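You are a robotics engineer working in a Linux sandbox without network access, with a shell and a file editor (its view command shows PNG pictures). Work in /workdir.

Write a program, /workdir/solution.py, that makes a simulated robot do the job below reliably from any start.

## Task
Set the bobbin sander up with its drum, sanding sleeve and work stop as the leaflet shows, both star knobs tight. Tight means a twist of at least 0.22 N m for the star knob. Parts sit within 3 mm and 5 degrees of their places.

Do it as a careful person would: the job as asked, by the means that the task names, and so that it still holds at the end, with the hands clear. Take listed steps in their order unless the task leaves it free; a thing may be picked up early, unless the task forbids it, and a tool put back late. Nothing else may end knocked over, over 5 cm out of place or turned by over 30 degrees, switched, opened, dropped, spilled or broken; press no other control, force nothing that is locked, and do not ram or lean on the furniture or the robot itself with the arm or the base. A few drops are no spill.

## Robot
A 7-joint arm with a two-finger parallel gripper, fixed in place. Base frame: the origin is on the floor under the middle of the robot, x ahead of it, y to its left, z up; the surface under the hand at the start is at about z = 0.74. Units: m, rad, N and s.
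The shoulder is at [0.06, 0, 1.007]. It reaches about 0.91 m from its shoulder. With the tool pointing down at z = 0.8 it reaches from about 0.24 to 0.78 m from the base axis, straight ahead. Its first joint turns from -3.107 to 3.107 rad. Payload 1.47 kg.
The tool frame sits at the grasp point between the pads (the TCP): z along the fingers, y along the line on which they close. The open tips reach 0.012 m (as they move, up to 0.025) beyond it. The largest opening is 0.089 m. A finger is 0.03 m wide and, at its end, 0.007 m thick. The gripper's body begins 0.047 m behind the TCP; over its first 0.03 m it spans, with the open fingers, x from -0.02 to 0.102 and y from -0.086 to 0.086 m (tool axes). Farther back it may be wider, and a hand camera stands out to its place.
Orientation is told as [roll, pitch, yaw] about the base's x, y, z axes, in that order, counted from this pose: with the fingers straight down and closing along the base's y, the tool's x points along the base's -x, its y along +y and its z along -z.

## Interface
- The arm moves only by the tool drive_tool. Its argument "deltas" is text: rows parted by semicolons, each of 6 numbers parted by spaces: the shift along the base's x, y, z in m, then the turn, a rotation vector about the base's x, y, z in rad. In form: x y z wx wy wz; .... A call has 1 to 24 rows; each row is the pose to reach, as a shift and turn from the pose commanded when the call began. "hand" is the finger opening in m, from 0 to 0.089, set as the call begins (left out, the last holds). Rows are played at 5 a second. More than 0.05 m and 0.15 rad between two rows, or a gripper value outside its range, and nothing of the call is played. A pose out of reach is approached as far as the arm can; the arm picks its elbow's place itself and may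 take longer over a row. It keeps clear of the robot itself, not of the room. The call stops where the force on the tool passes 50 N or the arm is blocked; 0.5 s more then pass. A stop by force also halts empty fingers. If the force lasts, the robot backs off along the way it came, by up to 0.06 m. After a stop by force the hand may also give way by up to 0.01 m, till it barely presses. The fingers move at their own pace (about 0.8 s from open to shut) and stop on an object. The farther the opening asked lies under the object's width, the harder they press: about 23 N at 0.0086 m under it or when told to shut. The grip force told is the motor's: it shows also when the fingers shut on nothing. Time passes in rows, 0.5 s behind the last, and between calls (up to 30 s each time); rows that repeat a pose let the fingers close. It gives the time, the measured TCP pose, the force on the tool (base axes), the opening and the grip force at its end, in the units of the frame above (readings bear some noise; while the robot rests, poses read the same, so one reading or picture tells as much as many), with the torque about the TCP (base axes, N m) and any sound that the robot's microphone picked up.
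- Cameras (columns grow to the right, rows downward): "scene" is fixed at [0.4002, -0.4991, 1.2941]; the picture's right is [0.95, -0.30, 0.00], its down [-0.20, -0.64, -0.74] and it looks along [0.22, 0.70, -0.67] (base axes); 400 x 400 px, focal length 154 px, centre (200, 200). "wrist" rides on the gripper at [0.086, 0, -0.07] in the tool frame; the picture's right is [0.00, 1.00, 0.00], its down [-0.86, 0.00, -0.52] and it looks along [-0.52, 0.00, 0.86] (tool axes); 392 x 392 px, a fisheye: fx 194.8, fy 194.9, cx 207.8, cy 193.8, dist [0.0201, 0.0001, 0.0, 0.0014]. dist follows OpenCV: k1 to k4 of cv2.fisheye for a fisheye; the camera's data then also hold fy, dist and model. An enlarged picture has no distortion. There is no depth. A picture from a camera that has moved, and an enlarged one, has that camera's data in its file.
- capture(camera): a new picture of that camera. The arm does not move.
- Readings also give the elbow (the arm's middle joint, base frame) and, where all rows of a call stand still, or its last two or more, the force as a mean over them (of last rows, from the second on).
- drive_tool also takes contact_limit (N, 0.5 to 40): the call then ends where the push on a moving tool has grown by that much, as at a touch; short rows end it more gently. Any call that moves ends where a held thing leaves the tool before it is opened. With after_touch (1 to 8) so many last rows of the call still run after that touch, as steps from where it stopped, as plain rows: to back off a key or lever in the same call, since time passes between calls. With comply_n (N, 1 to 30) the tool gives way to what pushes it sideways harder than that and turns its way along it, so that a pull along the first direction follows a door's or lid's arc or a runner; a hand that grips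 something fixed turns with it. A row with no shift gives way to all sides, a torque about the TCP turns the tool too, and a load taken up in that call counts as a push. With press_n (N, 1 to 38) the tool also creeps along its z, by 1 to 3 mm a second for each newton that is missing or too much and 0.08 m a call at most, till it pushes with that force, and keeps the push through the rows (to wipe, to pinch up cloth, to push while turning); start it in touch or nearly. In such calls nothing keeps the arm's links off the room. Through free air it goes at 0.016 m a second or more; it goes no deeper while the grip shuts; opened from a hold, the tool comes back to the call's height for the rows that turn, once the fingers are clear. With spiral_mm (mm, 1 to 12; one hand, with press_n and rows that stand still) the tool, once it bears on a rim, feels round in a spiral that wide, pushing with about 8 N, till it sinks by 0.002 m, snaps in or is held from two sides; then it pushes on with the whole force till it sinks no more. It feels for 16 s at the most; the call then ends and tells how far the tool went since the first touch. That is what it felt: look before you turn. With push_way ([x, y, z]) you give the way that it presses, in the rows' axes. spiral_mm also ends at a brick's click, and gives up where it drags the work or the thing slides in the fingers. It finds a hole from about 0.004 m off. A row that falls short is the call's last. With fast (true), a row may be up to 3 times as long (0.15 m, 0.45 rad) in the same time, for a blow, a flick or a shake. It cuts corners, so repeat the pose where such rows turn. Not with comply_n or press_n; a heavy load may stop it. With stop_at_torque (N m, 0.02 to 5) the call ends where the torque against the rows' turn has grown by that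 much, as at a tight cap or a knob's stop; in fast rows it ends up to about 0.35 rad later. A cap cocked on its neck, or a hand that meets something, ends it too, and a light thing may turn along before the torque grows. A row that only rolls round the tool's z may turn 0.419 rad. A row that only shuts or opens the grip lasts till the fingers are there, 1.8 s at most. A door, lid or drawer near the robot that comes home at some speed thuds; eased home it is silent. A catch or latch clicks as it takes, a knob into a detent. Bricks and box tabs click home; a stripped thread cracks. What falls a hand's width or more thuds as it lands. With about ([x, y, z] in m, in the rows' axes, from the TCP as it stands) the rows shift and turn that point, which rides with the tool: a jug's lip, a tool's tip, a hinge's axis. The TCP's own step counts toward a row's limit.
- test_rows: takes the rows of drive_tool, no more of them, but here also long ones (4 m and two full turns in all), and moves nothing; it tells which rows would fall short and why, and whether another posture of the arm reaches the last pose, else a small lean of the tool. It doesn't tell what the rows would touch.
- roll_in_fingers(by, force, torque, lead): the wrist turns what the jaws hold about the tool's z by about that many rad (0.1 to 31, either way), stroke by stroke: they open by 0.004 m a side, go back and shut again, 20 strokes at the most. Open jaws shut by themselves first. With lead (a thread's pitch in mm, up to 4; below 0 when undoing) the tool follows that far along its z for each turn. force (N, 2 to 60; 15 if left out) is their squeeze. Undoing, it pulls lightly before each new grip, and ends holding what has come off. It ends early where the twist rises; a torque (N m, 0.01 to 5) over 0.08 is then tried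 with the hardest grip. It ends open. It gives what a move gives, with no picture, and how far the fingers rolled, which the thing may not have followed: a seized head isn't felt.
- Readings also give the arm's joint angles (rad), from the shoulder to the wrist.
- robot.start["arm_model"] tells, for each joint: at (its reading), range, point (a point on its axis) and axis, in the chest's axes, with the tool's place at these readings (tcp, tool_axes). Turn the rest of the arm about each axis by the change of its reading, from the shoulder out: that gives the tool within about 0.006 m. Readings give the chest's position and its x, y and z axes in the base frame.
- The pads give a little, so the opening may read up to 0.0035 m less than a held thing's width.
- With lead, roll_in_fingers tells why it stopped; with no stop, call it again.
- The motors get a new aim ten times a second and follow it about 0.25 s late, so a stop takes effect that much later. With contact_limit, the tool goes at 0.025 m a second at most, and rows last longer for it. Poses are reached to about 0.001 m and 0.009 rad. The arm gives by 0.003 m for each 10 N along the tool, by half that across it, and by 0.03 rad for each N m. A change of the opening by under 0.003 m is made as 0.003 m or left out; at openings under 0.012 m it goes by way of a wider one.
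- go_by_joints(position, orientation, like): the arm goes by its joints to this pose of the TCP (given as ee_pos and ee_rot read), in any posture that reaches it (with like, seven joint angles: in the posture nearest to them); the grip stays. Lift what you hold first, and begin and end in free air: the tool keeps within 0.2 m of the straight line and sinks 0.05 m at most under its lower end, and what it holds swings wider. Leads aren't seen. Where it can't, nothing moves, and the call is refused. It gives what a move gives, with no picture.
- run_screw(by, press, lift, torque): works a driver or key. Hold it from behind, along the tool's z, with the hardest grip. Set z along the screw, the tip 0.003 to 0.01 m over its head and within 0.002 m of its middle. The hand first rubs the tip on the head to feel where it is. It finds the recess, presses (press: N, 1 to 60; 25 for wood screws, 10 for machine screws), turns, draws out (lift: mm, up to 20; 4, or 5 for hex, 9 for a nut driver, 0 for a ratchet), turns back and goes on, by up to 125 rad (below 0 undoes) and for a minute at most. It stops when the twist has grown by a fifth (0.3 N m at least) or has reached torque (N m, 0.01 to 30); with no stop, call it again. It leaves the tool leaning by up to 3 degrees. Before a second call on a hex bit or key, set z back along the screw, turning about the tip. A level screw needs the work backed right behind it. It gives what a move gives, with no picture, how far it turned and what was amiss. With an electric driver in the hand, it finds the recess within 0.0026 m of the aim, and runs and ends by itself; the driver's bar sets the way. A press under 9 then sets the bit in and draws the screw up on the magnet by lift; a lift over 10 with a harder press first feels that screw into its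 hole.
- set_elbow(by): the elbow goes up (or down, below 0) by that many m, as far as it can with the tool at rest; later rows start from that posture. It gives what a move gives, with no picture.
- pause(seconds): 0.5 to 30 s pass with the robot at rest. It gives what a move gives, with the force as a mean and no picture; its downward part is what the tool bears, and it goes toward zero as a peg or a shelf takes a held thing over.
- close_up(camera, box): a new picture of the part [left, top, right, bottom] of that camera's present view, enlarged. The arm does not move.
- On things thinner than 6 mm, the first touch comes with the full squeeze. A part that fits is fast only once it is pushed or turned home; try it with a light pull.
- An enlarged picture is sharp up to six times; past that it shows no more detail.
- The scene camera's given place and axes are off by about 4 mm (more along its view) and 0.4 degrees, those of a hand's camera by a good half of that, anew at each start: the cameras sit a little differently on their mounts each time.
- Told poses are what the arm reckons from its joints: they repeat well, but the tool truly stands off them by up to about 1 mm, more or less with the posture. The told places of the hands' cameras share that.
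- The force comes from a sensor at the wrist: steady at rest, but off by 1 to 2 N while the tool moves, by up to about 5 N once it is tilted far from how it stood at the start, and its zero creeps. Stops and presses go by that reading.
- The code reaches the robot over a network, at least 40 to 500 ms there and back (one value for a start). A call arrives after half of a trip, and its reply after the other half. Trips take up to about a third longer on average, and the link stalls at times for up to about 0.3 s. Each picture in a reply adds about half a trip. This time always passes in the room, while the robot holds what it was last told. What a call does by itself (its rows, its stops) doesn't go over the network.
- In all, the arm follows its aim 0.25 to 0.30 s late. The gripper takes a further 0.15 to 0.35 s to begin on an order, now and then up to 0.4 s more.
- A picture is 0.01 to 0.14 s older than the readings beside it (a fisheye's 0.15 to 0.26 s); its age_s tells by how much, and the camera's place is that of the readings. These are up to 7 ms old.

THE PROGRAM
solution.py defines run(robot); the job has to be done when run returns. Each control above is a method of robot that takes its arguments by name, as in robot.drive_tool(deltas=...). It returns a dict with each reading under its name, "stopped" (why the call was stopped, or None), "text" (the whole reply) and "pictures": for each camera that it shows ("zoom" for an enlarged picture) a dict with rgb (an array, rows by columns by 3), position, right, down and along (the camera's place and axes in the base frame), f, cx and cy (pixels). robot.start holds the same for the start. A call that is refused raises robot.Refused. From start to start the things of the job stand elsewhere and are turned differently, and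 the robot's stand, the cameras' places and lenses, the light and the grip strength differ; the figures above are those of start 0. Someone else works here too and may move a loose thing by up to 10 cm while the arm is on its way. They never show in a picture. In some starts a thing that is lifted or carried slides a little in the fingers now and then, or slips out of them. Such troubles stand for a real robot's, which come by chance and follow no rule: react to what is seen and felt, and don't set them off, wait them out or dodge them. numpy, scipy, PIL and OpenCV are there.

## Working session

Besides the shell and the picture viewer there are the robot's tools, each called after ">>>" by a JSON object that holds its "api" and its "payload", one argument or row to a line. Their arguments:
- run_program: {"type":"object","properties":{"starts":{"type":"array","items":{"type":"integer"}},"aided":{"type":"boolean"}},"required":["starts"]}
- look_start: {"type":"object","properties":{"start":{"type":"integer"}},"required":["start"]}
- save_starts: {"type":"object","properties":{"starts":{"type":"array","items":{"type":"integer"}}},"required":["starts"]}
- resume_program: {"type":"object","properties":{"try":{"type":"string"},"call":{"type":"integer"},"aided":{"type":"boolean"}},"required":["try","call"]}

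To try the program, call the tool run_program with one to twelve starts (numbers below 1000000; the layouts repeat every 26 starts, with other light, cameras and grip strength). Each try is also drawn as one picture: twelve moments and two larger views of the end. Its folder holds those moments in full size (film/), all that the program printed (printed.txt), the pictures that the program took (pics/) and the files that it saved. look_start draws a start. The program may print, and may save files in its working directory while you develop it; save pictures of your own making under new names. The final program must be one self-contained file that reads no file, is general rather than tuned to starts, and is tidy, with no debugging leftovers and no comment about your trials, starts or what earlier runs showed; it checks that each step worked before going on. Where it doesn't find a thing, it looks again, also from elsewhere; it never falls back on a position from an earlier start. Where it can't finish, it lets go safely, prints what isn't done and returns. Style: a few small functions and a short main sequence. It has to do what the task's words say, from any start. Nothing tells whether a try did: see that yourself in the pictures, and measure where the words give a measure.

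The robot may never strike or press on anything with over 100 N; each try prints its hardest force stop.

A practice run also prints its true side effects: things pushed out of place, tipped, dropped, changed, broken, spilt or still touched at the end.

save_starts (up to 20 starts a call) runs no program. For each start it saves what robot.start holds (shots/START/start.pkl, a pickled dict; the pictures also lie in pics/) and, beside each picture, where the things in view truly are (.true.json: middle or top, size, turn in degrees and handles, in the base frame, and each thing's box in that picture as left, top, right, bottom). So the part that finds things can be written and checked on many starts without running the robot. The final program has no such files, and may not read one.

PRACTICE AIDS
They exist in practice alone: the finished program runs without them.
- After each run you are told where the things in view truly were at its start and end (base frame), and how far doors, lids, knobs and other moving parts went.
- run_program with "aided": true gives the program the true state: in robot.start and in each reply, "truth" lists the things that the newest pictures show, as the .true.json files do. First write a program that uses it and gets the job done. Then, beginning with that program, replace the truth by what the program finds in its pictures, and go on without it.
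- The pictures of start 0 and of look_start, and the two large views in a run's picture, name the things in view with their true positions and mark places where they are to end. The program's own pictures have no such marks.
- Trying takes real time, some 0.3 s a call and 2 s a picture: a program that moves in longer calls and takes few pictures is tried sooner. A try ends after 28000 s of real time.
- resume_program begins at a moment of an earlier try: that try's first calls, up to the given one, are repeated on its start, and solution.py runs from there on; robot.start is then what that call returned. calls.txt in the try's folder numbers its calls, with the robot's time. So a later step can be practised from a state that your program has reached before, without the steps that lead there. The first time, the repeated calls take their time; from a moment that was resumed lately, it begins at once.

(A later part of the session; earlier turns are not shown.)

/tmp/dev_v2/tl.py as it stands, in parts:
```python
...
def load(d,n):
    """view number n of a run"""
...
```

```bash
cd /workdir; grep -v '^  #' runs/048_start36/log.txt | cut -c1-250 | head -120; ls runs/048_start36 | head -50
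```

```text
S [0.3862 0.5411 0.766 ] 44.9728577575954 errors [ 0.  -1.1 -0.3  0.9  0.9 -1.7  0.2  2.6 -0.4 -0.4  3.1 -6.2 -0.1] board [0.1118 0.68  ]
STEP stud's star knob
    spot star knob [0.6315 0.3704 0.7535] 1.0 0.89 0.69
    spot star knob [0.6356 0.3695 0.7555] 0.45 0.93 0.76
    spot star knob [0.6321 0.3726 0.7582] 0.0 0.96 0.77
    spot star knob [0.6364 0.3739 0.7535] -1.0 0.91 0.67
    spot star knob [0.6338 0.3711 0.7535] 1.0 0.62 0.45
    spot star knob [0.6304 0.3686 0.7555] 0.45 0.69 0.57
    spot star knob [0.6298 0.3687 0.7582] -0.0 0.84 0.79
    spot star knob [0.6227 0.373  0.7535] -1.0 0.61 0.41
    close star knob @10 [0.6298 0.3682 0.7582] q=0.74 tilt=[50.6 26.9] | true [0.629, 0.369, 0.758] tilt 90 yaw -62.0 err=[ 0.8 -0.8  0.2]
    hold star knob 9.5 [ 0.6855  0.5728  0.7742 -0.0848 -0.0713  0.    ] (0.056,) 0.021
    between star knob @17 [0.6312 0.3685 0.7593] q=0.46 tilt=[45.9 34.3] | true [0.629, 0.369, 0.758] tilt 90 yaw -62.0 err=[ 2.2 -0.5  1.3]
TROUBLE the stud's star knob needs another hold
    NOTE star knob [0.63, 0.368, 0.772] tilt 90
    NOTE star knob [0.63, 0.368, 0.772] tilt 90
    setdown [ 0.6494  0.5787  0.7756 -0.0551  0.93    0.    ] 22.799999999999997 [0.612 0.36  0.757]
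    NOTE star knob [0.611, 0.36, 0.772] tilt 33
    NOTE star knob [0.611, 0.36, 0.772] tilt 33
    NOTE star knob [0.611, 0.36, 0.757] tilt 33
    NOTE star knob [0.611, 0.36, 0.757] tilt 33
    NOTE star knob [0.628, 0.369, 0.758] tilt 90
    NOTE star knob [0.628, 0.369, 0.758] tilt 90
    check star knob @47 [0.2884 0.5844 0.8037] q=0.25 tilt=[ 0. -0.] off=[-0.5  0.1  2. ] rot=[ 0.  -0.  28.3] | true [0.385, 0.541, 0.865] tilt 0 yaw 153.0 err=[-96.6  43.4 -61.3]
    colour 0.0
    check star knob @51 [0.2884 0.585  0.8102] q=0.13 tilt=[-0. -0.] off=[-0.3  0.2  8.5] rot=[-0.  -0.   7.5] | true [0.385, 0.541, 0.865] tilt 0 yaw 153.0 err=[-96.6  44.  -54.8]
    colour 0.0
    spot star knob [0.633  0.37   0.7535] 1.0 0.62 0.43
    spot star knob [0.6298 0.368  0.7555] 0.45 0.67 0.6
    spot star knob [0.6287 0.3678 0.7582] 0.0 0.89 1.0
    close star knob @56 [0.6287 0.3675 0.7582] q=0.90 tilt=[50.3 27.4] | true [0.628, 0.369, 0.758] tilt 90 yaw -62.0 err=[ 0.7 -1.5  0.2]
    hold star knob 9.5 [ 0.6842  0.5729  0.7742 -0.0751 -0.071  -0.    ] (0.056,) 0.023
    between star knob @62 [0.6291 0.368  0.7588] q=0.86 tilt=[50.7 26.6] | true [0.628, 0.369, 0.758] tilt 90 yaw -62.0 err=[ 1.1 -1.   0.8]
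TROUBLE the stud's star knob needs another hold
    NOTE star knob [0.628, 0.368, 0.771] tilt 90
    NOTE star knob [0.628, 0.368, 0.771] tilt 90
    setdown [ 0.6494  0.5787  0.7756 -0.0551  0.93    0.    ] 22.799999999999997 [0.612 0.36  0.757]
    NOTE star knob [0.612, 0.359, 0.773] tilt 33
    NOTE star knob [0.612, 0.359, 0.773] tilt 33
    NOTE star knob [0.612, 0.36, 0.757] tilt 33
    NOTE star knob [0.612, 0.36, 0.757] tilt 33
    NOTE star knob [0.629, 0.369, 0.758] tilt 90
    NOTE star knob [0.629, 0.369, 0.758] tilt 90
    check star knob @90 [0.2888 0.5858 0.8062] q=0.26 tilt=[ 0. -0.] off=[0.8 0.4 4.4] rot=[ 0.   0.  28.2] | true [0.385, 0.541, 0.865] tilt 0 yaw 153.0 err=[-96.2  44.8 -58.8]
    colour 0.0
    check star knob @95 [0.2875 0.5847 0.8115] q=0.15 tilt=[-0. -0.] off=[-1.1  0.4  9.8] rot=[ -0.   -0.  -24.6] | true [0.385, 0.541, 0.865] tilt 0 yaw 153.0 err=[-97.5  43.7 -53.5]
    colour 0.0
    spot star knob [0.3548 0.5958 0.7795] 1.0 0.53 0.45
    spot star knob [0.353  0.5978 0.7815] 0.45 0.56 0.43
    spot star knob [0.3576 0.5946 0.7842] -0.0 0.51 0.41
    spot star knob [0.6338 0.37   0.7535] 1.0 0.56 0.41
    spot star knob [0.6311 0.3681 0.7555] 0.45 0.61 0.54
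    spot star knob [0.6299 0.3678 0.7582] -0.0 0.85 1.0
    close star knob @101 [0.6299 0.3673 0.7582] q=0.88 tilt=[50.6 26.9] | true [0.629, 0.369, 0.758] tilt 90 yaw -62.0 err=[ 0.9 -1.7  0.2]
    hold star knob 9.5 [ 0.6851  0.5717  0.7742 -0.083  -0.0711  0.    ] (0.056,) 0.022
    between star knob @107 [0.6305 0.368  0.7588] q=0.87 tilt=[50.9 26.3] | true [0.629, 0.369, 0.758] tilt 90 yaw -62.0 err=[ 1.5 -1.   0.8]
TROUBLE the stud's star knob needs another hold
    NOTE star knob [0.63, 0.368, 0.772] tilt 90
    NOTE star knob [0.63, 0.368, 0.772] tilt 90
    setdown [ 0.6494  0.5787  0.7756 -0.0551  0.93    0.    ] 22.799999999999997 [0.612 0.36  0.757]
    NOTE star knob [0.611, 0.36, 0.772] tilt 32
    NOTE star knob [0.611, 0.36, 0.772] tilt 32
    NOTE star knob [0.611, 0.36, 0.757] tilt 33
    NOTE star knob [0.611, 0.36, 0.757] tilt 33
    NOTE star knob [0.628, 0.372, 0.758] tilt 90
    NOTE star knob [0.628, 0.372, 0.758] tilt 90
    check star knob @138 [0.2883 0.5849 0.8035] q=0.26 tilt=[ 0. -0.] off=[-0.5  0.1  1.7] rot=[ 0.  -0.  28.7] | true [0.385, 0.541, 0.865] tilt 0 yaw 153.0 err=[-96.7  43.9 -61.5]
    colour 0.0
    check star knob @142 [0.2873 0.5851 0.8116] q=0.12 tilt=[-0.  0.] off=[-1.   0.7  9.6] rot=[ -0.  -0. -25.] | true [0.385, 0.541, 0.865] tilt 0 yaw 153.0 err=[-97.7  44.1 -53.4]
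    colour 0.0
    spot star knob [0.3537 0.5953 0.7795] 1.0 0.55 0.49
    spot star knob [0.3516 0.6025 0.7815] 0.45 0.51 0.41
    spot star knob [0.3564 0.5938 0.7842] -0.0 0.53 0.39
    spot star knob [0.6324 0.3725 0.7535] 1.0 0.6 0.44
    spot star knob [0.6299 0.3708 0.7555] 0.45 0.65 0.6
    spot star knob [0.6288 0.3705 0.7582] -0.0 0.91 1.0
    close star knob @148 [0.6287 0.3702 0.7582] q=0.90 tilt=[50.6 26.9] | true [0.628, 0.372, 0.758] tilt 90 yaw -62.0 err=[ 0.7 -1.8  0.2]
    hold star knob 9.5 [ 0.6857  0.5761  0.7742 -0.0874 -0.0709 -0.    ] (0.056,) 0.021
    between star knob @154 [0.6289 0.3711 0.7589] q=0.85 tilt=[50.9 26.3] | true [0.628, 0.372, 0.758] tilt 90 yaw -62.0 err=[ 0.9 -0.9  0.9]
TROUBLE the stud's star knob needs another hold
    NOTE star knob [0.628, 0.371, 0.772] tilt 90
    NOTE star knob [0.628, 0.371, 0.772] tilt 90
    setdown [ 0.6494  0.5787  0.7756 -0.0551  0.93    0.    ] 22.799999999999997 [0.612 0.36  0.757]
    NOTE star knob [0.611, 0.36, 0.772] tilt 33
    NOTE star knob [0.611, 0.36, 0.772] tilt 33
    NOTE star knob [0.613, 0.36, 0.757] tilt 33
    NOTE star knob [0.613, 0.36, 0.757] tilt 33
    NOTE star knob [0.629, 0.372, 0.758] tilt 90
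    NOTE star knob [0.629, 0.372, 0.758] tilt 90
    check star knob @183 [0.288  0.5847 0.8036] q=0.26 tilt=[-0. -0.] off=[-0.5  0.2  1.7] rot=[ 0.  -0.  28.8] | true [0.385, 0.541, 0.865] tilt 0 yaw 153.0 err=[-97.   43.7 -61.4]
    colour 0.0
    check star knob @187 [0.2876 0.5849 0.8117] q=0.13 tilt=[-0.  0.] off=[-0.9  0.6  9.9] rot=[ -0.   -0.  -24.3] | true [0.385, 0.541, 0.865] tilt 0 yaw 153.0 err=[-97.4  43.9 -53.3]
    colour 0.0
    spot star knob [0.35   0.595  0.7815] 0.45 0.51 0.52
    spot star knob [0.6345 0.3729 0.7535] 1.0 0.58 0.45
    spot star knob [0.631  0.3711 0.7555] 0.45 0.68 0.58
    spot star knob [0.6302 0.3705 0.7582] -0.0 0.84 1.0
    spot star knob [0.6318 0.3733 0.7535] -1.0 0.61 0.4
    close star knob @193 [0.6301 0.3701 0.7582] q=0.87 tilt=[50.9 26.4] | true [0.629, 0.372, 0.758] tilt 90 yaw -63.0 err=[ 1.1 -1.9  0.2]
    hold star knob 9.5 [ 0.6868  0.5748  0.7742 -0.096  -0.0709 -0.    ] (0.056,) 0.02
    between star knob @200 [0.6306 0.371  0.7589] q=0.86 tilt=[51.1 26. ] | true [0.629, 0.372, 0.758] tilt 90 yaw -63.0 err=[ 1.6 -1.   0.9]
TROUBLE the stud's star knob needs another hold
    NOTE star knob [0.629, 0.371, 0.771] tilt 90
    NOTE star knob [0.63, 0.371, 0.771] tilt 90
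    setdown [ 0.6494  0.5787  0.7756 -0.0551  0.93    0.    ] 22.799999999999997 [0.612 0.36  0.757]
    NOTE star knob [0.612, 0.36, 0.773] tilt 33
    NOTE star knob [0.612, 0.36, 0.773] tilt 33
    NOTE star knob [0.612, 0.361, 0.757] tilt 33
    NOTE star knob [0.612, 0.361, 0.757] tilt 33
    NOTE star knob [0.628, 0.371, 0.758] tilt 90
    NOTE star knob [0.628, 0.371, 0.758] tilt 90
    check star knob @229 [0.2883 0.5846 0.8037] q=0.26 tilt=[-0. -0.] off=[-0.5  0.3  1.6] rot=[-0.  -0.  28.6] | true [0.385, 0.541, 0.865] tilt 0 yaw 153.0 err=[-96.7  43.6 -61.3]
    colour 0.0
    check star knob @233 [0.2884 0.5851 0.8103] q=0.14 tilt=[-0. -0.] off=[-0.1 -0.1  8.4] rot=[ 0.  -0.   7.1] | true [0.385, 0.541, 0.865] tilt 0 yaw 153.0 err=[-96.6  44.1 -54.7]
    colour 0.0
    spot star knob [0.6333 0.371  0.7535] 1.0 0.61 0.47
    spot star knob [0.63   0.3693 0.7555] 0.45 0.66 0.56
    spot star knob [0.6291 0.369  0.7582] 0.0 0.86 1.0
    close star knob @239 [0.629  0.3687 0.7582] q=0.84 tilt=[50.8 26.5] | true [0.628, 0.371, 0.758] tilt 90 yaw -63.0 err=[ 1.  -2.3  0.2]
    hold star knob 9.5 [ 0.6851  0.5739  0.7742 -0.0937 -0.0711 -0.    ] (0.056,) 0.022
calls.txt
data.pkl
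film
film.png
log.txt
note010_close.pkl
note017_between.pkl
note047_check.pkl
note051_check.pkl
note056_close.pkl
note062_between.pkl
note090_check.pkl
note095_check.pkl
note101_close.pkl
note107_between.pkl
note138_check.pkl
note142_check.pkl
note148_close.pkl
note154_between.pkl
note183_check.pkl
note187_check.pkl
note193_close.pkl
note200_between.pkl
note229_check.pkl
note233_check.pkl
note239_close.pkl
note246_between.pkl
note277_check.pkl
note281_check.pkl
note287_close.pkl
note294_between.pkl
note326_check.pkl
note330_check.pkl
note335_close.pkl
note342_between.pkl
note351_held.pkl
note356_held.pkl
note359_lowered.pkl
note365_check.pkl
note413_check.pkl
pic005.pkl
pic009.pkl
pic010.pkl
pic016.pkl
pic017.pkl
pic023.pkl
pic025.pkl
pic029.pkl
pic031.pkl
pic034.pkl
```

```bash
cd /workdir; grep -v '^  #' runs/048_start36/log.txt | cut -c1-250 | grep -v 'spot star\|check star\|colour' | tail -42
```

```text
    NOTE star knob [0.612, 0.36, 0.773] tilt 33
    NOTE star knob [0.612, 0.36, 0.773] tilt 33
    NOTE star knob [0.612, 0.361, 0.757] tilt 33
    NOTE star knob [0.612, 0.361, 0.757] tilt 33
    NOTE star knob [0.628, 0.371, 0.758] tilt 90
    NOTE star knob [0.628, 0.371, 0.758] tilt 90
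    close star knob @239 [0.629  0.3687 0.7582] q=0.84 tilt=[50.8 26.5] | true [0.628, 0.371, 0.758] tilt 90 yaw -63.0 err=[ 1.  -2.3  0.2]
    hold star knob 9.5 [ 0.6851  0.5739  0.7742 -0.0937 -0.0711 -0.    ] (0.056,) 0.022
    between star knob @246 [0.6297 0.3697 0.7587] q=0.86 tilt=[51. 26.] | true [0.628, 0.371, 0.758] tilt 90 yaw -63.0 err=[ 1.7 -1.3  0.7]
TROUBLE the stud's star knob needs another hold
    NOTE star knob [0.629, 0.369, 0.771] tilt 90
    NOTE star knob [0.629, 0.369, 0.771] tilt 90
    setdown [ 0.6494  0.5787  0.7756 -0.0551  0.93    0.    ] 22.799999999999997 [0.612 0.36  0.757]
    NOTE star knob [0.611, 0.36, 0.773] tilt 33
    NOTE star knob [0.611, 0.36, 0.773] tilt 33
    NOTE star knob [0.612, 0.36, 0.757] tilt 33
    NOTE star knob [0.612, 0.36, 0.757] tilt 33
    NOTE star knob [0.619, 0.368, 0.756] tilt 62
    NOTE star knob [0.619, 0.368, 0.756] tilt 62
    close star knob @287 [0.6201 0.3662 0.7555] q=0.81 tilt=[45.2 23.7] | true [0.619, 0.368, 0.756] tilt 62 yaw -23.0 err=[ 1.1 -1.8 -0.5]
    hold star knob 9.1 [ 0.6744  0.5783  0.7762 -0.0959  0.0017 -0.    ] (0.056,) 0.051
    between star knob @294 [0.6207 0.3656 0.7563] q=0.60 tilt=[39.9 31.8] | true [0.619, 0.368, 0.756] tilt 62 yaw -23.0 err=[ 1.7 -2.4  0.3]
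TROUBLE the stud's star knob needs another hold
    NOTE star knob [0.621, 0.366, 0.77] tilt 62
    NOTE star knob [0.621, 0.366, 0.77] tilt 62
    setdown [ 0.6456  0.579   0.7758 -0.0554  0.93    0.    ] 6.800000000000001 [0.612  0.36   0.7551]
    NOTE star knob [0.611, 0.36, 0.772] tilt 9
    NOTE star knob [0.611, 0.36, 0.772] tilt 9
    NOTE star knob [0.612, 0.36, 0.755] tilt 8
    NOTE star knob [0.612, 0.36, 0.755] tilt 8
    NOTE star knob [0.61, 0.358, 0.753] tilt 0
    NOTE star knob [0.61, 0.358, 0.753] tilt 0
    close star knob @335 [0.6104 0.3575 0.7535] q=0.94 tilt=[0. 0.] | true [0.61, 0.358, 0.753] tilt 0 yaw 1.0 err=[ 0.4 -0.5  0.5]
    hold star knob 0.0 [ 0.6563  0.576   0.7758  0.4836 -0.0002  0.0001] (0.056,) 0.068
    between star knob @342 [0.6109 0.358  0.7535] q=0.77 tilt=[0.  0.1] | true [0.61, 0.358, 0.753] tilt 0 yaw 1.0 err=[ 0.9 -0.   0.5]
    held star knob @351 [0.29   0.5854 0.8376] q=0.95 tilt=[1. 0.] off=[ 0.7 -0.8  0.6] rot=[0.6 0.5 0.3] | true [0.288, 0.585, 0.837] tilt 1 yaw 5.0 err=[2.  0.4 0.6]
    line_up 1.3 0.019 [ 0.1884 -0.2692 -0.0073]
    held star knob @356 [0.2887 0.5844 0.8253] q=0.98 tilt=[-0.1  0. ] off=[-0.  -0.1  0.5] rot=[ 0.2  0.1 -0.1] | true [0.287, 0.584, 0.824] tilt 1 yaw 5.0 err=[1.7 0.4 1.3]
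    line_up 0.35 0.005 [ 0.2326 -0.3051 -0.0076]
    left 1.7 try 0 [0.0, 0.7, 0.5]
    lowered star knob @359 [0.2893 0.5848 0.8102] q=0.00 tilt=[-0.1  0.1] | true [0.288, 0.585, 0.809] tilt 0 yaw 5.0 err=[ 1.3 -0.2  1.2]
    strokes 12
```

```bash
cd /workdir; cat dev/pics.py; ls runs/046_start36/pics | sed -n 1,400p | tr '\n' ' ' | cut -c1-6000
```

```text
import sys,glob
from PIL import Image, ImageDraw
d=sys.argv[1]; cols=int(sys.argv[2]); size=int(sys.argv[3]); ns=sys.argv[4:]
M=Image.new('RGB',(cols*size,(len(ns)+cols-1)//cols*size))
for i,n in enumerate(ns):
    dd,n=(n.split(':') if ':' in n else (d,n))
    f=glob.glob(f'/workdir/runs/{dd}/pics/{int(n):03d}_*.png')[0]
    im=Image.open(f).convert('RGB').resize((size,size),Image.LANCZOS); ImageDraw.Draw(im).text((2,2),n,fill=(255,255,0)); M.paste(im,(i%cols*size,i//cols*size))
M.save('/tmp/a.png')
000_scene.json 000_scene.png 000_wrist.json 000_wrist.png 005_wrist.json 005_wrist.png 010_wrist.json 010_wrist.png 014_wrist.json 014_wrist.png 019_wrist.json 019_wrist.png 024_wrist.json 024_wrist.png 029_wrist.json 029_wrist.png 034_wrist.json 034_wrist.png 039_wrist.json 039_wrist.png 044_wrist.json 044_wrist.png 049_wrist.json 049_wrist.png 054_wrist.json 054_wrist.png 055_zoom.json 055_zoom.png 065_wrist.json 065_wrist.png 066_zoom.json 066_zoom.png 075_wrist.json 075_wrist.png 076_zoom.json 076_zoom.png 081_wrist.json 081_wrist.png 082_zoom.json 082_zoom.png 086_wrist.json 086_wrist.png 087_zoom.json 087_zoom.png 095_wrist.json 095_wrist.png 096_zoom.json 096_zoom.png 101_wrist.json 101_wrist.png 102_zoom.json 102_zoom.png 108_wrist.json 108_wrist.png 109_zoom.json 109_zoom.png 118_wrist.json 118_wrist.png 119_zoom.json 119_zoom.png 124_wrist.json 124_wrist.png 125_zoom.json 125_zoom.png 129_wrist.json 129_wrist.png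 130_zoom.json 130_zoom.png 141_wrist.json 141_wrist.png 142_zoom.json 142_zoom.png 152_wrist.json 152_wrist.png 153_zoom.json 153_zoom.png 158_wrist.json 158_wrist.png 159_zoom.json 159_zoom.png 164_wrist.json 164_wrist.png 165_zoom.json 165_zoom.png 173_wrist.json 173_wrist.png 174_zoom.json 174_zoom.png 178_wrist.json 178_wrist.png 179_zoom.json 179_zoom.png 186_wrist.json 186_wrist.png 187_zoom.json 187_zoom.png 190_wrist.json 190_wrist.png 191_zoom.json 191_zoom.png 197_wrist.json 197_wrist.png 198_zoom.json 198_zoom.png 206_wrist.json 206_wrist.png 207_zoom.json 207_zoom.png 211_wrist.json 211_wrist.png 212_zoom.json 212_zoom.png 219_wrist.json 219_wrist.png 220_zoom.json 220_zoom.png 225_wrist.json 225_wrist.png 226_zoom.json 226_zoom.png 231_wrist.json 231_wrist.png 232_zoom.json 232_zoom.png 240_wrist.json 240_wrist.png 241_zoom.json 241_zoom.png 247_wrist.json 247_wrist.png 248_zoom.json 248_zoom.png 253_wrist.json 253_wrist.png 254_zoom.json 254_zoom.png 260_wrist.json 260_wrist.png 261_zoom.json 261_zoom.png 269_wrist.json 269_wrist.png 270_zoom.json 270_zoom.png 274_wrist.json 274_wrist.png 275_zoom.json 275_zoom.png 281_wrist.json 281_wrist.png 282_zoom.json 282_zoom.png 334_wrist.json 334_wrist.png 335_zoom.json 335_zoom.png 340_wrist.json 340_wrist.png 341_zoom.json 341_zoom.png 346_wrist.json 346_wrist.png 347_zoom.json 347_zoom.png 355_wrist.json 355_wrist.png 356_zoom.json 356_zoom.png 360_wrist.json 360_wrist.png 361_zoom.json 361_zoom.png 371_wrist.json 371_wrist.png 372_zoom.json 372_zoom.png 376_wrist.json 376_wrist.png 377_zoom.json 377_zoom.png 382_wrist.json 382_wrist.png 383_zoom.json 383_zoom.png 393_wrist.json 393_wrist.png 394_zoom.json 394_zoom.png 397_wrist.json 397_wrist.png 398_zoom.json 398_zoom.png 403_wrist.json 403_wrist.png 407_wrist.json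 407_wrist.png 408_zoom.json 408_zoom.png 415_wrist.json 415_wrist.png 416_zoom.json 416_zoom.png 427_wrist.json 427_wrist.png 428_zoom.json 428_zoom.png 431_wrist.json 431_wrist.png 432_zoom.json 432_zoom.png 437_wrist.json 437_wrist.png 438_zoom.json 438_zoom.png 445_wrist.json 445_wrist.png 446_zoom.json 446_zoom.png 458_wrist.json 458_wrist.png 459_zoom.json 459_zoom.png 462_wrist.json 462_wrist.png 463_zoom.json 463_zoom.png 469_wrist.json 469_wrist.png 470_zoom.json 470_zoom.png 476_wrist.json 476_wrist.png 477_zoom.json 477_zoom.png 489_wrist.json 489_wrist.png 490_zoom.json 490_zoom.png 493_wrist.json 493_wrist.png 494_zoom.json 494_zoom.png 500_wrist.json 500_wrist.png 501_zoom.json 501_zoom.png 506_wrist.json 506_wrist.png 507_zoom.json 507_zoom.png 519_wrist.json 519_wrist.png 520_zoom.json 520_zoom.png 523_wrist.json 523_wrist.png 524_zoom.json 524_zoom.png 530_wrist.json 530_wrist.png 531_zoom.json 531_zoom.png 537_wrist.json 537_wrist.png 538_zoom.json 538_zoom.png 550_wrist.json 550_wrist.png 551_zoom.json 551_zoom.png 555_wrist.json 555_wrist.png 556_zoom.json 556_zoom.png 562_wrist.json 562_wrist.png 563_zoom.json 563_zoom.png 569_wrist.json 569_wrist.png 570_zoom.json 570_zoom.png 582_wrist.json 582_wrist.png 583_zoom.json 583_zoom.png 586_wrist.json 586_wrist.png 587_zoom.json 587_zoom.png 591_wrist.json 591_wrist.png 592_zoom.json 592_zoom.png 598_wrist.json 598_wrist.png 599_zoom.json 599_zoom.png 610_wrist.json 610_wrist.png 611_zoom.json 611_zoom.png 614_wrist.json 614_wrist.png 615_zoom.json 615_zoom.png 620_wrist.json 620_wrist.png 621_zoom.json 621_zoom.png 626_wrist.json 626_wrist.png 627_zoom.json 627_zoom.png 639_wrist.json 639_wrist.png 640_zoom.json 640_zoom.png 644_wrist.json 644_wrist.png 645_zoom.json 645_zoom.png 650_wrist.json 650_wrist.png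 651_zoom.json 651_zoom.png 657_wrist.json 657_wrist.png 658_zoom.json 658_zoom.png 673_wrist.json 673_wrist.png 674_zoom.json 674_zoom.png 677_wrist.json 677_wrist.png 678_zoom.json 678_zoom.png 683_wrist.json 683_wrist.png 684_zoom.json 684_zoom.png 689_wrist.json 689_wrist.png 690_zoom.json 690_zoom.png 701_wrist.json 701_wrist.png 702_zoom.json 702_zoom.png 706_wrist.json 706_wrist.png 707_zoom.json 707_zoom.png 712_wrist.json 712_wrist.png 713_zoom.json 713_zoom.png 719_wrist.json 719_wrist.png 720_zoom.json 720_zoom.png 
```

```bash
cd /workdir; python3 dev/pics.py 046_start36 4 390 403 407 408 415 416 437 438 446
```

```text
(no output)
```

View /tmp/a.png

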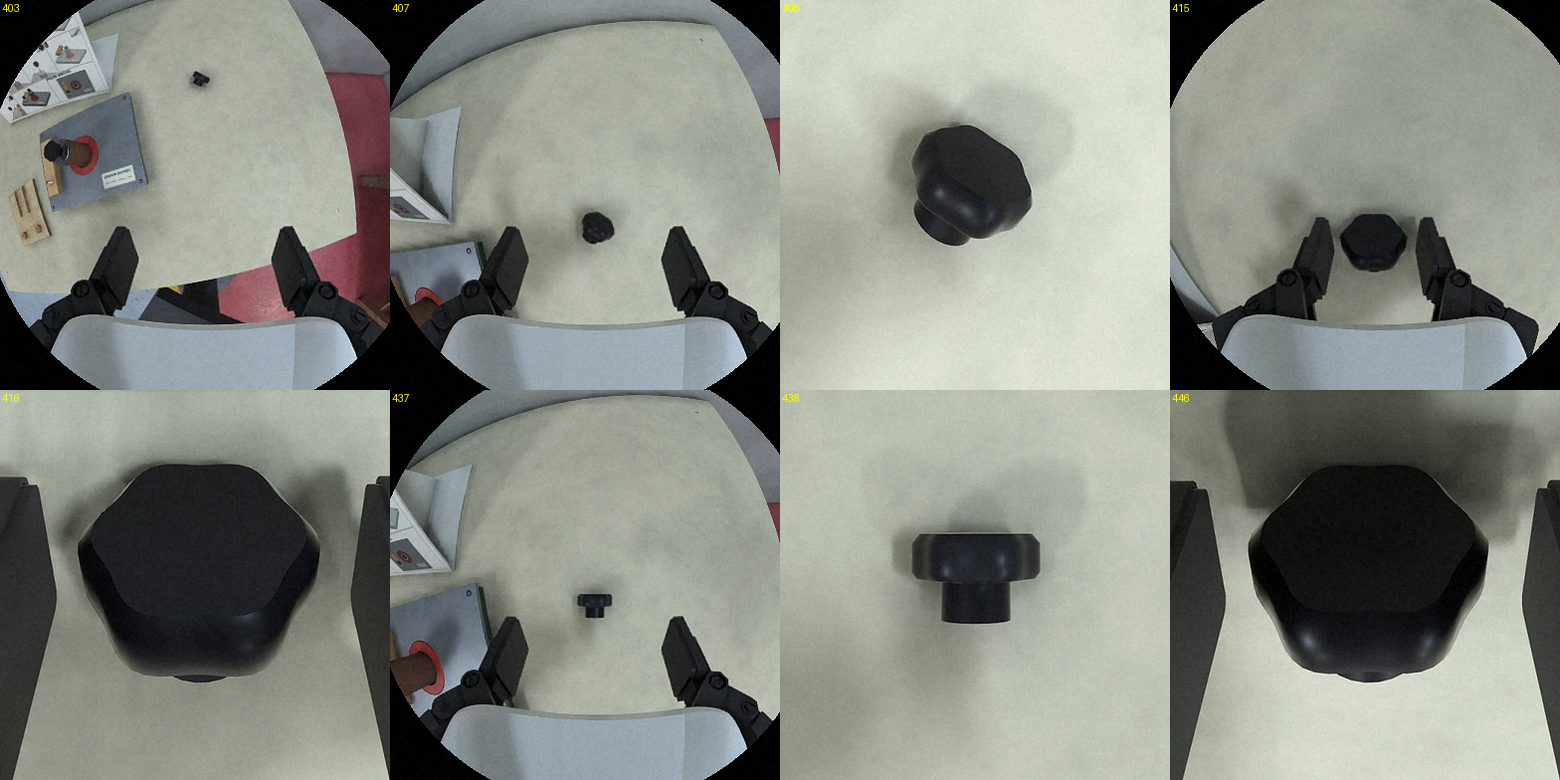

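```bash
cd /workdir; cat dev/tl.py; for n in 403 407 408 415 416 437 438 445; do python3 - <<E
import json,glob,numpy as np
f=glob.glob('runs/046_start36/pics/$n*.json')[0]; j=json.load(open(f))
print($n,{k:(np.round(v,3).tolist() if not isinstance(v,str) else v) for k,v in j.items() if k in('position','along','right','f')})
E
done; grep -n "STEP stud" -A60 runs/047_start36/log.txt | grep -v '  #' | cut -c1-220
```

```text
import pickle,glob,json,os,re,time
from PIL import Image, ImageDraw
_src=''.join(open('/workdir/dev/'+f).read() for f in sorted(os.listdir('/workdir/dev')) if re.match(r'[a-y]_.*\.py$',f))
exec(compile(_src,'src','exec'))
np.set_printoptions(precision=2,suppress=True,linewidth=200)
CAMT=None
def loadpic(f):
    p=json.load(open(f[:-4]+'.json')); p['rgb']=np.array(Image.open(f).convert('RGB')); return p
def runviews(d):
    """views of a run in order, with readings and truth"""
    fs=[f for f in sorted(glob.glob(d+'/pics/*.png'),key=lambda f:int(os.path.basename(f).split('_')[0])) if not os.path.basename(f).startswith('000')]
    ps=sorted(glob.glob(d+'/pic*.pkl'),key=lambda f:int(re.findall(r'(\d+)\.pkl',f)[0])); data=pickle.load(open(d+'/data.pkl','rb')); out={}
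    assert len(fs)==len(ps),(len(fs),len(ps))
    for f,p in zip(fs,ps):
        q=pickle.load(open(p,'rb')); r=q['reading']
        H=frame(r['ee_pos'],Rotation.from_euler('xyz',r['ee_rot']).as_matrix()@DOWN)
        v=View(loadpic(f),data['mount'],H,r['grip_width']); v.truth=q['truth']; v.file=f; v.call=int(re.findall(r'(\d+)\.pkl',p)[0])
        out[int(os.path.basename(f).split('_')[0])]=v
    return out,data
NAMES={'drum washer':WASHER,'throat ring':RING,'rubber drum':DRUM,'sanding sleeve':SLEEVE,'star knob':KNOB,'work stop':STOP}
def tpose(t): return frame(t['centre'],np.radians(t['yaw']+(90 if t['name']=='work stop' else 0))*UP)
def draw(v,items,k=2,text=''):
    im=Image.fromarray(v.rgb.astype(np.uint8)).resize((len(v.rgb)*k,)*2,Image.BICUBIC); D=ImageDraw.Draw(im)
    for part,pose,*c in items:
        p,n=contour(v,part,pose)
        for u in v.project(apply(pose,p))*k: D.rectangle([u[0]-.5,u[1]-.5,u[0]+.5,u[1]+.5],fill=c[0] if c else (0,255,0))
    D.text((2,2),text,fill=(255,255,0)); return im
def sheet(ims,cols,f='/tmp/a.png',size=None):
    if size: ims=[i.resize((size,size),Image.LANCZOS) for i in ims]
    w=ims[0].size[0]; M=Image.new('RGB',(w*cols,w*((len(ims)+cols-1)//cols)))
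    for i,im in enumerate(ims): M.paste(im,(i%cols*w,i//cols*w))
    M.save(f)
def tilt(T): return np.degrees(T[:2,2])
def hand_from(p):
    axes=np.array([p['right'],p['down'],p['along']]).T
    cam=frame([0.086,0,-0.07],Rotation.from_matrix(np.array([[0,1,0],[-0.857,0,-0.515],[-0.515,0,0.857]]).T).as_matrix())
    return frame(p['position'],Rotation.from_matrix(axes).as_matrix())@inverse(cam)
def views006(s):
    d=f'/workdir/runs/006_start{s}'; data=pickle.load(open(d+'/data.pkl','rb')); out=[]
    for f in sorted(glob.glob(d+'/pics/*_wrist.png'))[1:]:
        p=loadpic(f); v=View(p,data['mount'],hand_from(p),0.0887); v.file=f; out.append(v)
    return out,data

def heading(pose): return np.arctan2(-pose[0, 1], pose[1, 1])
def L(*a): pass
def D(*a,**k): pass
def load(d,n):
    """view number n of a run"""
    if not d.startswith('/'): d='/workdir/runs/'+d
    q=pickle.load(open(d+'/pic%03d.pkl'%n,'rb')); r=q['reading']; p=q['pic']; p['rgb']=cv2.imdecode(p['rgb'],1)
    data=pickle.load(open(d+'/data.pkl','rb')) if os.path.exists(d+'/data.pkl') else dict(mount=np.eye(4))
    import types
    model=data.get('model') or pickle.load(open('/workdir/shots/0/start.pkl','rb'))['arm_model']
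    arm=Arm(types.SimpleNamespace(start=dict(r,arm_model=model)))
    if q['camera']=='wrist': arm.errors=data['errors'] if 'errors' in data else np.r_[np.zeros(7),data['mount'][:3,3],Rotation.from_matrix(data['mount'][:3,:3]).as_rotvec()]
    v=View(p,arm); v.truth=q['truth']; v.data=data; v.reading=r
    return v
def bench_of(d):
    if not d.startswith('/'): d='/workdir/runs/'+d
    data=pickle.load(open(d+'/data.pkl','rb')); B=Bench.__new__(Bench)
    B.table,B.sander,B.top,B.leaflet,B.loose,B.fitted=data['table'],data['S'],data['top'].astype(np.float32),data['leaflet'],[],[]
    B.board,B.failed_grips=data.get('board'),[]
    return B
PARTS={p.name:p for p in LOOSE}
403 {'position': [0.492, 0.265, 1.16], 'right': [0.523, -0.852, 0.002], 'along': [-0.08, -0.052, -0.995], 'f': 194.8}
407 {'position': [0.695, 0.406, 0.984], 'right': [0.535, -0.845, 0.0], 'along': [0.046, 0.029, -0.998], 'f': 194.8}
408 {'position': [0.695, 0.406, 0.984], 'right': [0.535, -0.845, 0.0], 'along': [0.046, 0.029, -0.998], 'f': 701.2}
415 {'position': [0.72, 0.388, 0.87], 'right': [-0.022, -1.0, -0.003], 'along': [-0.141, 0.007, -0.99], 'f': 194.8}
416 {'position': [0.72, 0.388, 0.87], 'right': [-0.022, -1.0, -0.003], 'along': [-0.141, 0.006, -0.99], 'f': 681.3}
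437 {'position': [0.639, 0.376, 0.983], 'right': [0.542, -0.84, 0.002], 'along': [0.049, 0.028, -0.998], 'f': 194.8}
438 {'position': [0.639, 0.376, 0.983], 'right': [0.542, -0.84, 0.002], 'along': [0.049, 0.028, -0.998], 'f': 713.8}
445 {'position': [0.71, 0.423, 0.838], 'right': [0.543, -0.84, 0.008], 'along': [-0.48, -0.318, -0.817], 'f': 194.8}
794:STEP stud's star knob
799-    spot star knob [0.7606 0.4604 0.7535] 1.0 0.99 1.0
801-    close star knob @561 [0.7605 0.4601 0.7535] q=0.99 tilt=[-0.  0.] | true [0.76, 0.461, 0.753] tilt 0 yaw -45.0 err=[ 0.5 -0.9  0.5]
802-    hold star knob 7.4 [ 0.8335  0.5829  0.7804 -0.3163  0.7003  0.0004] (0.056,) 0.02
810-    between star knob @568 [0.7602 0.4598 0.7535] q=0.89 tilt=[0. 0.] | true [0.76, 0.461, 0.753] tilt 0 yaw -45.0 err=[ 0.2 -1.2  0.5]
814-TROUBLE the stud's star knob needs another hold
820-    NOTE star knob [0.76, 0.46, 0.768] tilt 0
821-    NOTE star knob [0.76, 0.46, 0.768] tilt 0
823-    setdown [ 0.6542  0.5783  0.7844 -0.0547  0.7     0.    ] 0 [0.612  0.36   0.7535]
828-    NOTE star knob [0.612, 0.361, 0.77] tilt 0
829-    NOTE star knob [0.612, 0.361, 0.77] tilt 0
835-    NOTE star knob [0.612, 0.361, 0.754] tilt 0
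836-    NOTE star knob [0.612, 0.361, 0.754] tilt 0
842-    NOTE star knob [0.612, 0.361, 0.753] tilt 0
843-    NOTE star knob [0.612, 0.361, 0.753] tilt 0
850-    check star knob @597 [0.2883 0.5843 0.803 ] q=0.25 tilt=[-0.  0.] off=[-0.4  0.1  1.3] rot=[ -0.   -0.  -28.7] | true [0.385, 0.541, 0.865] tilt 0 yaw 153.0 err=[-96.7  43.3 -62. ]
851-    colour 0.0
```

```bash
cd /workdir; python3 dev/pics.py 046_start36 6 260 39 44 49 54 95 141 173 178 186 190 197 206 211 219 225 240 247 253 269 274 334 340 346 355
```

```text
(no output)
```

View /tmp/a.png

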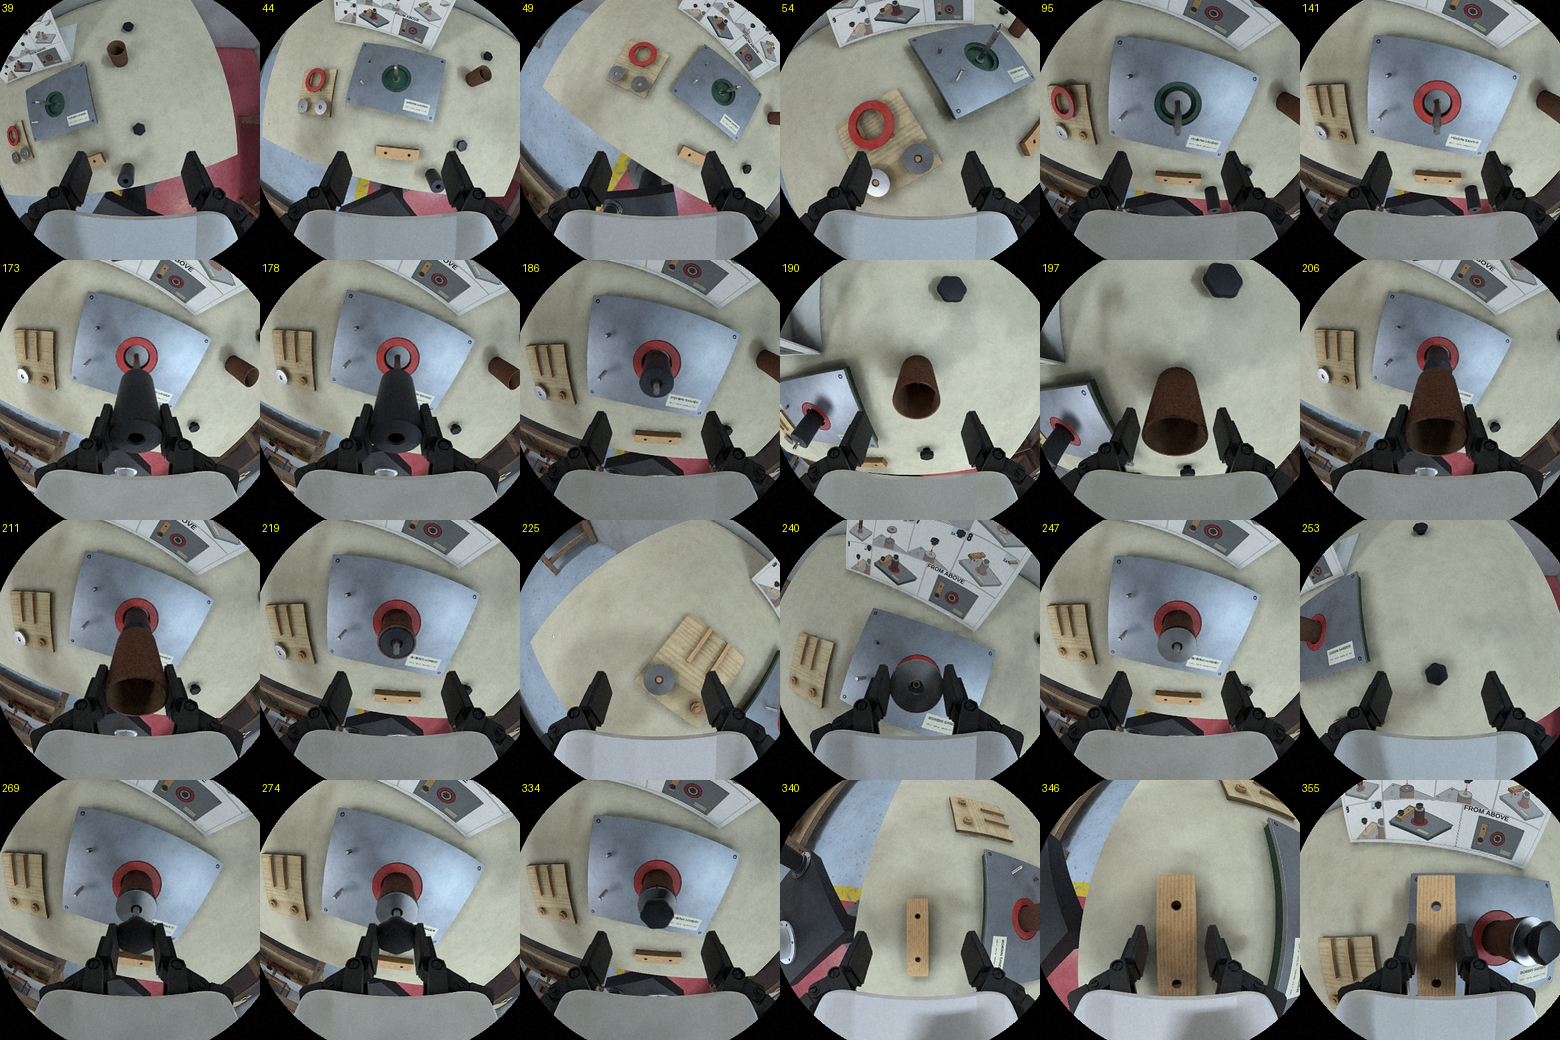

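```bash
cd /workdir; python3 dev/pics.py 046_start36 4 390 371 376 377 382 383 393 397 403; sed -n 318,346p runs/046_start36/calls.txt; ls runs/046_start36/film
```

```text
318 787.9 s drive_tool
319 789.3 s drive_tool
320 793.2 s drive_tool
321 797.8 s go_by_joints
322 802.1 s drive_tool
323 803.3 s pause
324 804.5 s pause
325 804.8 s capture
326 805.1 s close_up
327 810.1 s drive_tool
328 813.3 s drive_tool
329 814.5 s pause
330 814.8 s capture
331 815.3 s close_up
332 817.6 s drive_tool
333 820.2 s drive_tool
334 824.8 s drive_tool
335 826.0 s pause
336 826.2 s capture
337 826.6 s close_up
338 827.8 s drive_tool
339 830.3 s drive_tool
340 831.7 s drive_tool
341 838.8 s drive_tool
342 840.2 s drive_tool
343 845.0 s drive_tool
344 847.4 s drive_tool
345 848.6 s pause
346 848.9 s capture
00_0s.png
01_33s.png
02_80s.png
03_131s.png
04_207s.png
05_305s.png
06_497s.png
07_713s.png
08_931s.png
09_1089s.png
10_1272s.png
11_1456s.png
```

View /tmp/a.png

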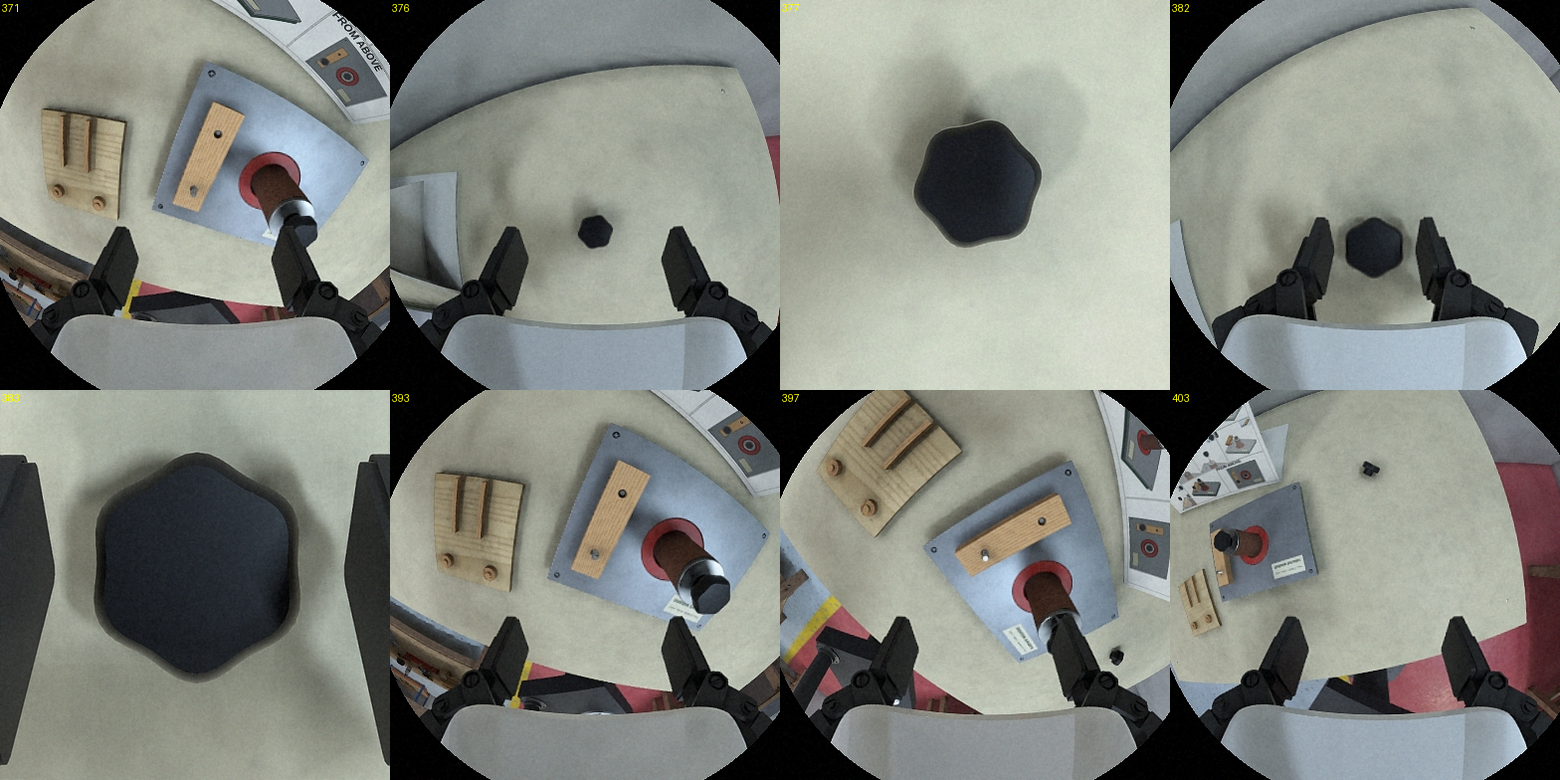

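```bash
cd /workdir; grep -n "STEP throat" -A75 runs/047_start41/log.txt | grep -v 'pause\|capture\|close_up\|spot ' | cut -c1-330 | head -60
```

```text
121:STEP throat ring
122-    hold throat ring 0.0 [ 0.6975  1.3714  0.7924  0.0248  0.7998 -0.    ] (0.034,) 0.171
123-  #76 drive {'hand': 0.089, 'n': 20} t=153.9 p=[0.1999, 0.6828, 0.8811] r=[0.0, 0.802, -1.749] F=[-0.4, -0.1, -0.2] T=[0.03, -0.03, -0.05] w=0.0889 g=0.1 J=[1.3, 0.6, 0.1, 1.9, 0.4, -0.2, -0.4] 
124-  #77 drive {'hand': 0.089, 'n': 1} t=155.7 p=[0.1989, 0.6848, 0.8783] r=[0.0, 0.802, -1.749] F=[-0.3, -0.2, -0.3] T=[0.06, -0.04, -0.05] w=0.0889 g=0.1 J=[1.3, 0.6, 0.1, 1.9, 0.4, -0.2, -0.4] 
134-    close throat ring @81 [0.2367 0.6837 0.766 ] q=0.95 tilt=[ 0. -0.] | true [0.236, 0.684, 0.766] tilt 0 yaw -45.0 err=[ 0.7 -0.3  0. ]
135-    hold throat ring 0.0 [ 0.6975  1.3708  0.7929  0.0249  0.8001 -0.0008] (0.034,) 0.172
136-  #82 drive {'hand': 0.034, 'n': 6} t=162.8 p=[0.1986, 0.6849, 0.8782] r=[0.0, 0.802, -1.749] F=[-0.5, -0.2, -0.1] T=[0.04, -0.06, -0.07] w=0.0343 g=0.0 J=[1.3, 0.6, 0.1, 1.9, 0.4, -0.2, -0.4] mean force: [-0.51, -0.11, -0.17]
137-  #83 drive {'contact_limit': 4, 'n': 4} t=166.9 p=[0.1995, 0.6837, 0.7939] r=[0.0, 0.804, -1.74] F=[-0.4, -0.2, 0.1] T=[0.02, -0.04, -0.05] w=0.0343 g=0.1 J=[1.2, 0.8, 0.2, 1.9, 0.3, -0.3, -0.4] 
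141-    between throat ring @86 [0.2369 0.6838 0.766 ] q=0.90 tilt=[0.1 0. ] | true [0.236, 0.684, 0.766] tilt 0 yaw -45.0 err=[ 0.9 -0.2  0. ]
142-  #87 drive {'contact_limit': 4, 'n': 1} t=169.8 p=[0.2004, 0.6842, 0.7942] r=[0.007, 0.803, -1.742] F=[-0.7, 0.1, 0.3] T=[-0.03, -0.04, -0.06] w=0.0343 g=0.1 J=[1.2, 0.8, 0.2, 1.9, 0.3, -0.3, -0.4] 
143-  #88 drive {'hand': 0.0065, 'n': 6} t=172.3 p=[0.2011, 0.6843, 0.793] r=[0.003, 0.801, -1.742] F=[-0.2, -0.2, 0.2] T=[0.0, 0.01, -0.04] w=0.0164 g=17.3 J=[1.2, 0.8, 0.2, 1.9, 0.3, -0.3, -0.4] mean force: [-0.35, -0.28, 0.12]
144-  #89 drive {'n': 3} t=173.8 p=[0.2006, 0.6838, 0.8073] r=[0.005, 0.801, -1.742] F=[-0.2, -0.1, -0.6] T=[0.02, 0.0, -0.04] w=0.0164 g=17.4 J=[1.2, 0.7, 0.2, 1.9, 0.3, -0.3, -0.4] 
145-  #90 drive {'contact_limit': 10, 'n': 20} t=189.8 p=[0.3861, 0.5352, 0.9187] r=[0.004, 0.801, -2.91] F=[0.6, -0.2, -0.1] T=[0.02, 0.1, 0.02] w=0.0164 g=17.1 J=[1.3, 0.8, 0.1, 1.3, 2.1, -1.0, -1.4] 
146-  #91 drive {'contact_limit': 10, 'n': 4} t=192.8 p=[0.428, 0.5602, 0.9195] r=[-0.002, 0.806, -3.016] F=[0.8, -0.3, 0.1] T=[0.01, 0.15, 0.06] w=0.0164 g=17.4 J=[1.1, 1.2, 0.6, 0.6, 1.8, -1.3, -1.7] out of reach, approached as far as the arm can: row 3 (row 3: the arm is stretched; short by 0.027 m and 0.035 rad)
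147-TROUBLE the arm stopped on its way: it fell short
153-    NOTE throat ring [0.438, 0.525, 0.892] tilt 0
154-    NOTE drum washer [0.456, 0.541, 0.753] tilt 0
155-    NOTE throat ring [0.438, 0.525, 0.892] tilt 0
156-    NOTE drum washer [0.456, 0.541, 0.753] tilt 0
157-  #97 drive {'contact_limit': 10, 'n': 20} t=212.0 p=[0.236, 0.3986, 0.7922] r=[-0.003, 0.801, -2.156] F=[0.3, -0.3, 0.3] T=[-0.02, 0.09, 0.03] w=0.0164 g=17.6 J=[0.9, 0.4, 0.4, 2.8, 0.4, -0.9, -0.2] 
158-  #98 drive {'contact_limit': 10, 'n': 2} t=213.9 p=[0.2418, 0.4214, 0.7866] r=[-0.002, 0.801, -2.098] F=[0.3, -0.2, -0.3] T=[0.0, 0.06, 0.02] w=0.0164 g=16.9 J=[0.9, 0.5, 0.4, 2.7, 0.4, -0.9, -0.2] 
159-    setdown [ 0.4579  1.1664  0.7749 -0.1192  0.8     0.    ] 0 [0.276 0.408 0.744]
165-    NOTE throat ring [0.276, 0.409, 0.76] tilt 0
166-    NOTE throat ring [0.276, 0.409, 0.76] tilt 0
167-  #104 drive {'contact_limit': 2, 'n': 8} t=220.5 p=[0.2415, 0.4218, 0.7709] r=[0.0, 0.803, -2.096] F=[-0.1, -0.5, 0.7] T=[0.02, 0.0, 0.01] w=0.0164 g=16.8 J=[0.9, 0.6, 0.4, 2.7, 0.3, -0.9, -0.2] stopped in row 8: CONTACT
172-    NOTE throat ring [0.276, 0.409, 0.744] tilt 0
173-    NOTE throat ring [0.276, 0.409, 0.744] tilt 0
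174-  #109 drive {'hand': 0.0254, 'n': 6} t=226.1 p=[0.2409, 0.421, 0.7707] r=[0.0, 0.803, -2.096] F=[0.3, -0.2, 0.5] T=[-0.03, 0.07, 0.03] w=0.0252 g=0.3 J=[0.9, 0.6, 0.4, 2.7, 0.3, -0.9, -0.2] mean force: [0.04, -0.3, 0.48]
179-    NOTE throat ring [0.275, 0.408, 0.744] tilt 0
180-    NOTE throat ring [0.275, 0.408, 0.744] tilt 0
181-  #114 drive {'n': 3} t=230.7 p=[0.2415, 0.4208, 0.8743] r=[-0.002, 0.803, -2.098] F=[0.3, -0.3, 0.0] T=[0.02, 0.05, 0.02] w=0.0252 g=0.1 J=[0.9, 0.0, 0.4, 2.8, 0.4, -0.5, -0.2] 
182-  #115 drive {'hand': 0.089, 'n': 19} t=236.2 p=[0.4574, 0.5418, 0.9318] r=[0.0, 0.0, -2.203] F=[0.2, -0.3, 0.0] T=[0.05, 0.05, 0.0] w=0.0889 g=0.1 J=[1.3, 0.9, -0.8, 1.0, 0.6, 1.5, -0.3] 
187-    check throat ring @119 [0.4567 0.5407 0.7617] q=0.65 tilt=[ 0. -0.] off=[-0.3 -0.3 -0.3] rot=[ 0. -0. -0.] | true [0.275, 0.408, 0.744] tilt 0 yaw -65.0 err=[181.7 132.7  17.7]
188-    colour 0.0
189-  #120 drive {'hand': 0.089, 'n': 9} t=241.8 p=[0.4578, 0.5419, 0.9319] r=[0.005, 0.0, -1.597] F=[0.1, -0.2, 0.0] T=[0.02, 0.03, 0.0] w=0.0889 g=0.1 J=[1.3, 0.9, -0.8, 1.0, 0.6, 1.4, -0.8] 
193-    check throat ring @123 [0.4569 0.541  0.7626] q=0.67 tilt=[ 0.1 -0.1] off=[-0.  -0.2  0.5] rot=[ 0.1  0.  -0. ] | true [0.275, 0.408, 0.744] tilt 0 yaw -65.0 err=[181.9 133.   18.6]
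194-    colour 0.0
196-    hold throat ring 0.0 [0.4617 1.0014 0.7709 0.2204 0.8    0.    ] (0.034,) 0.388
```

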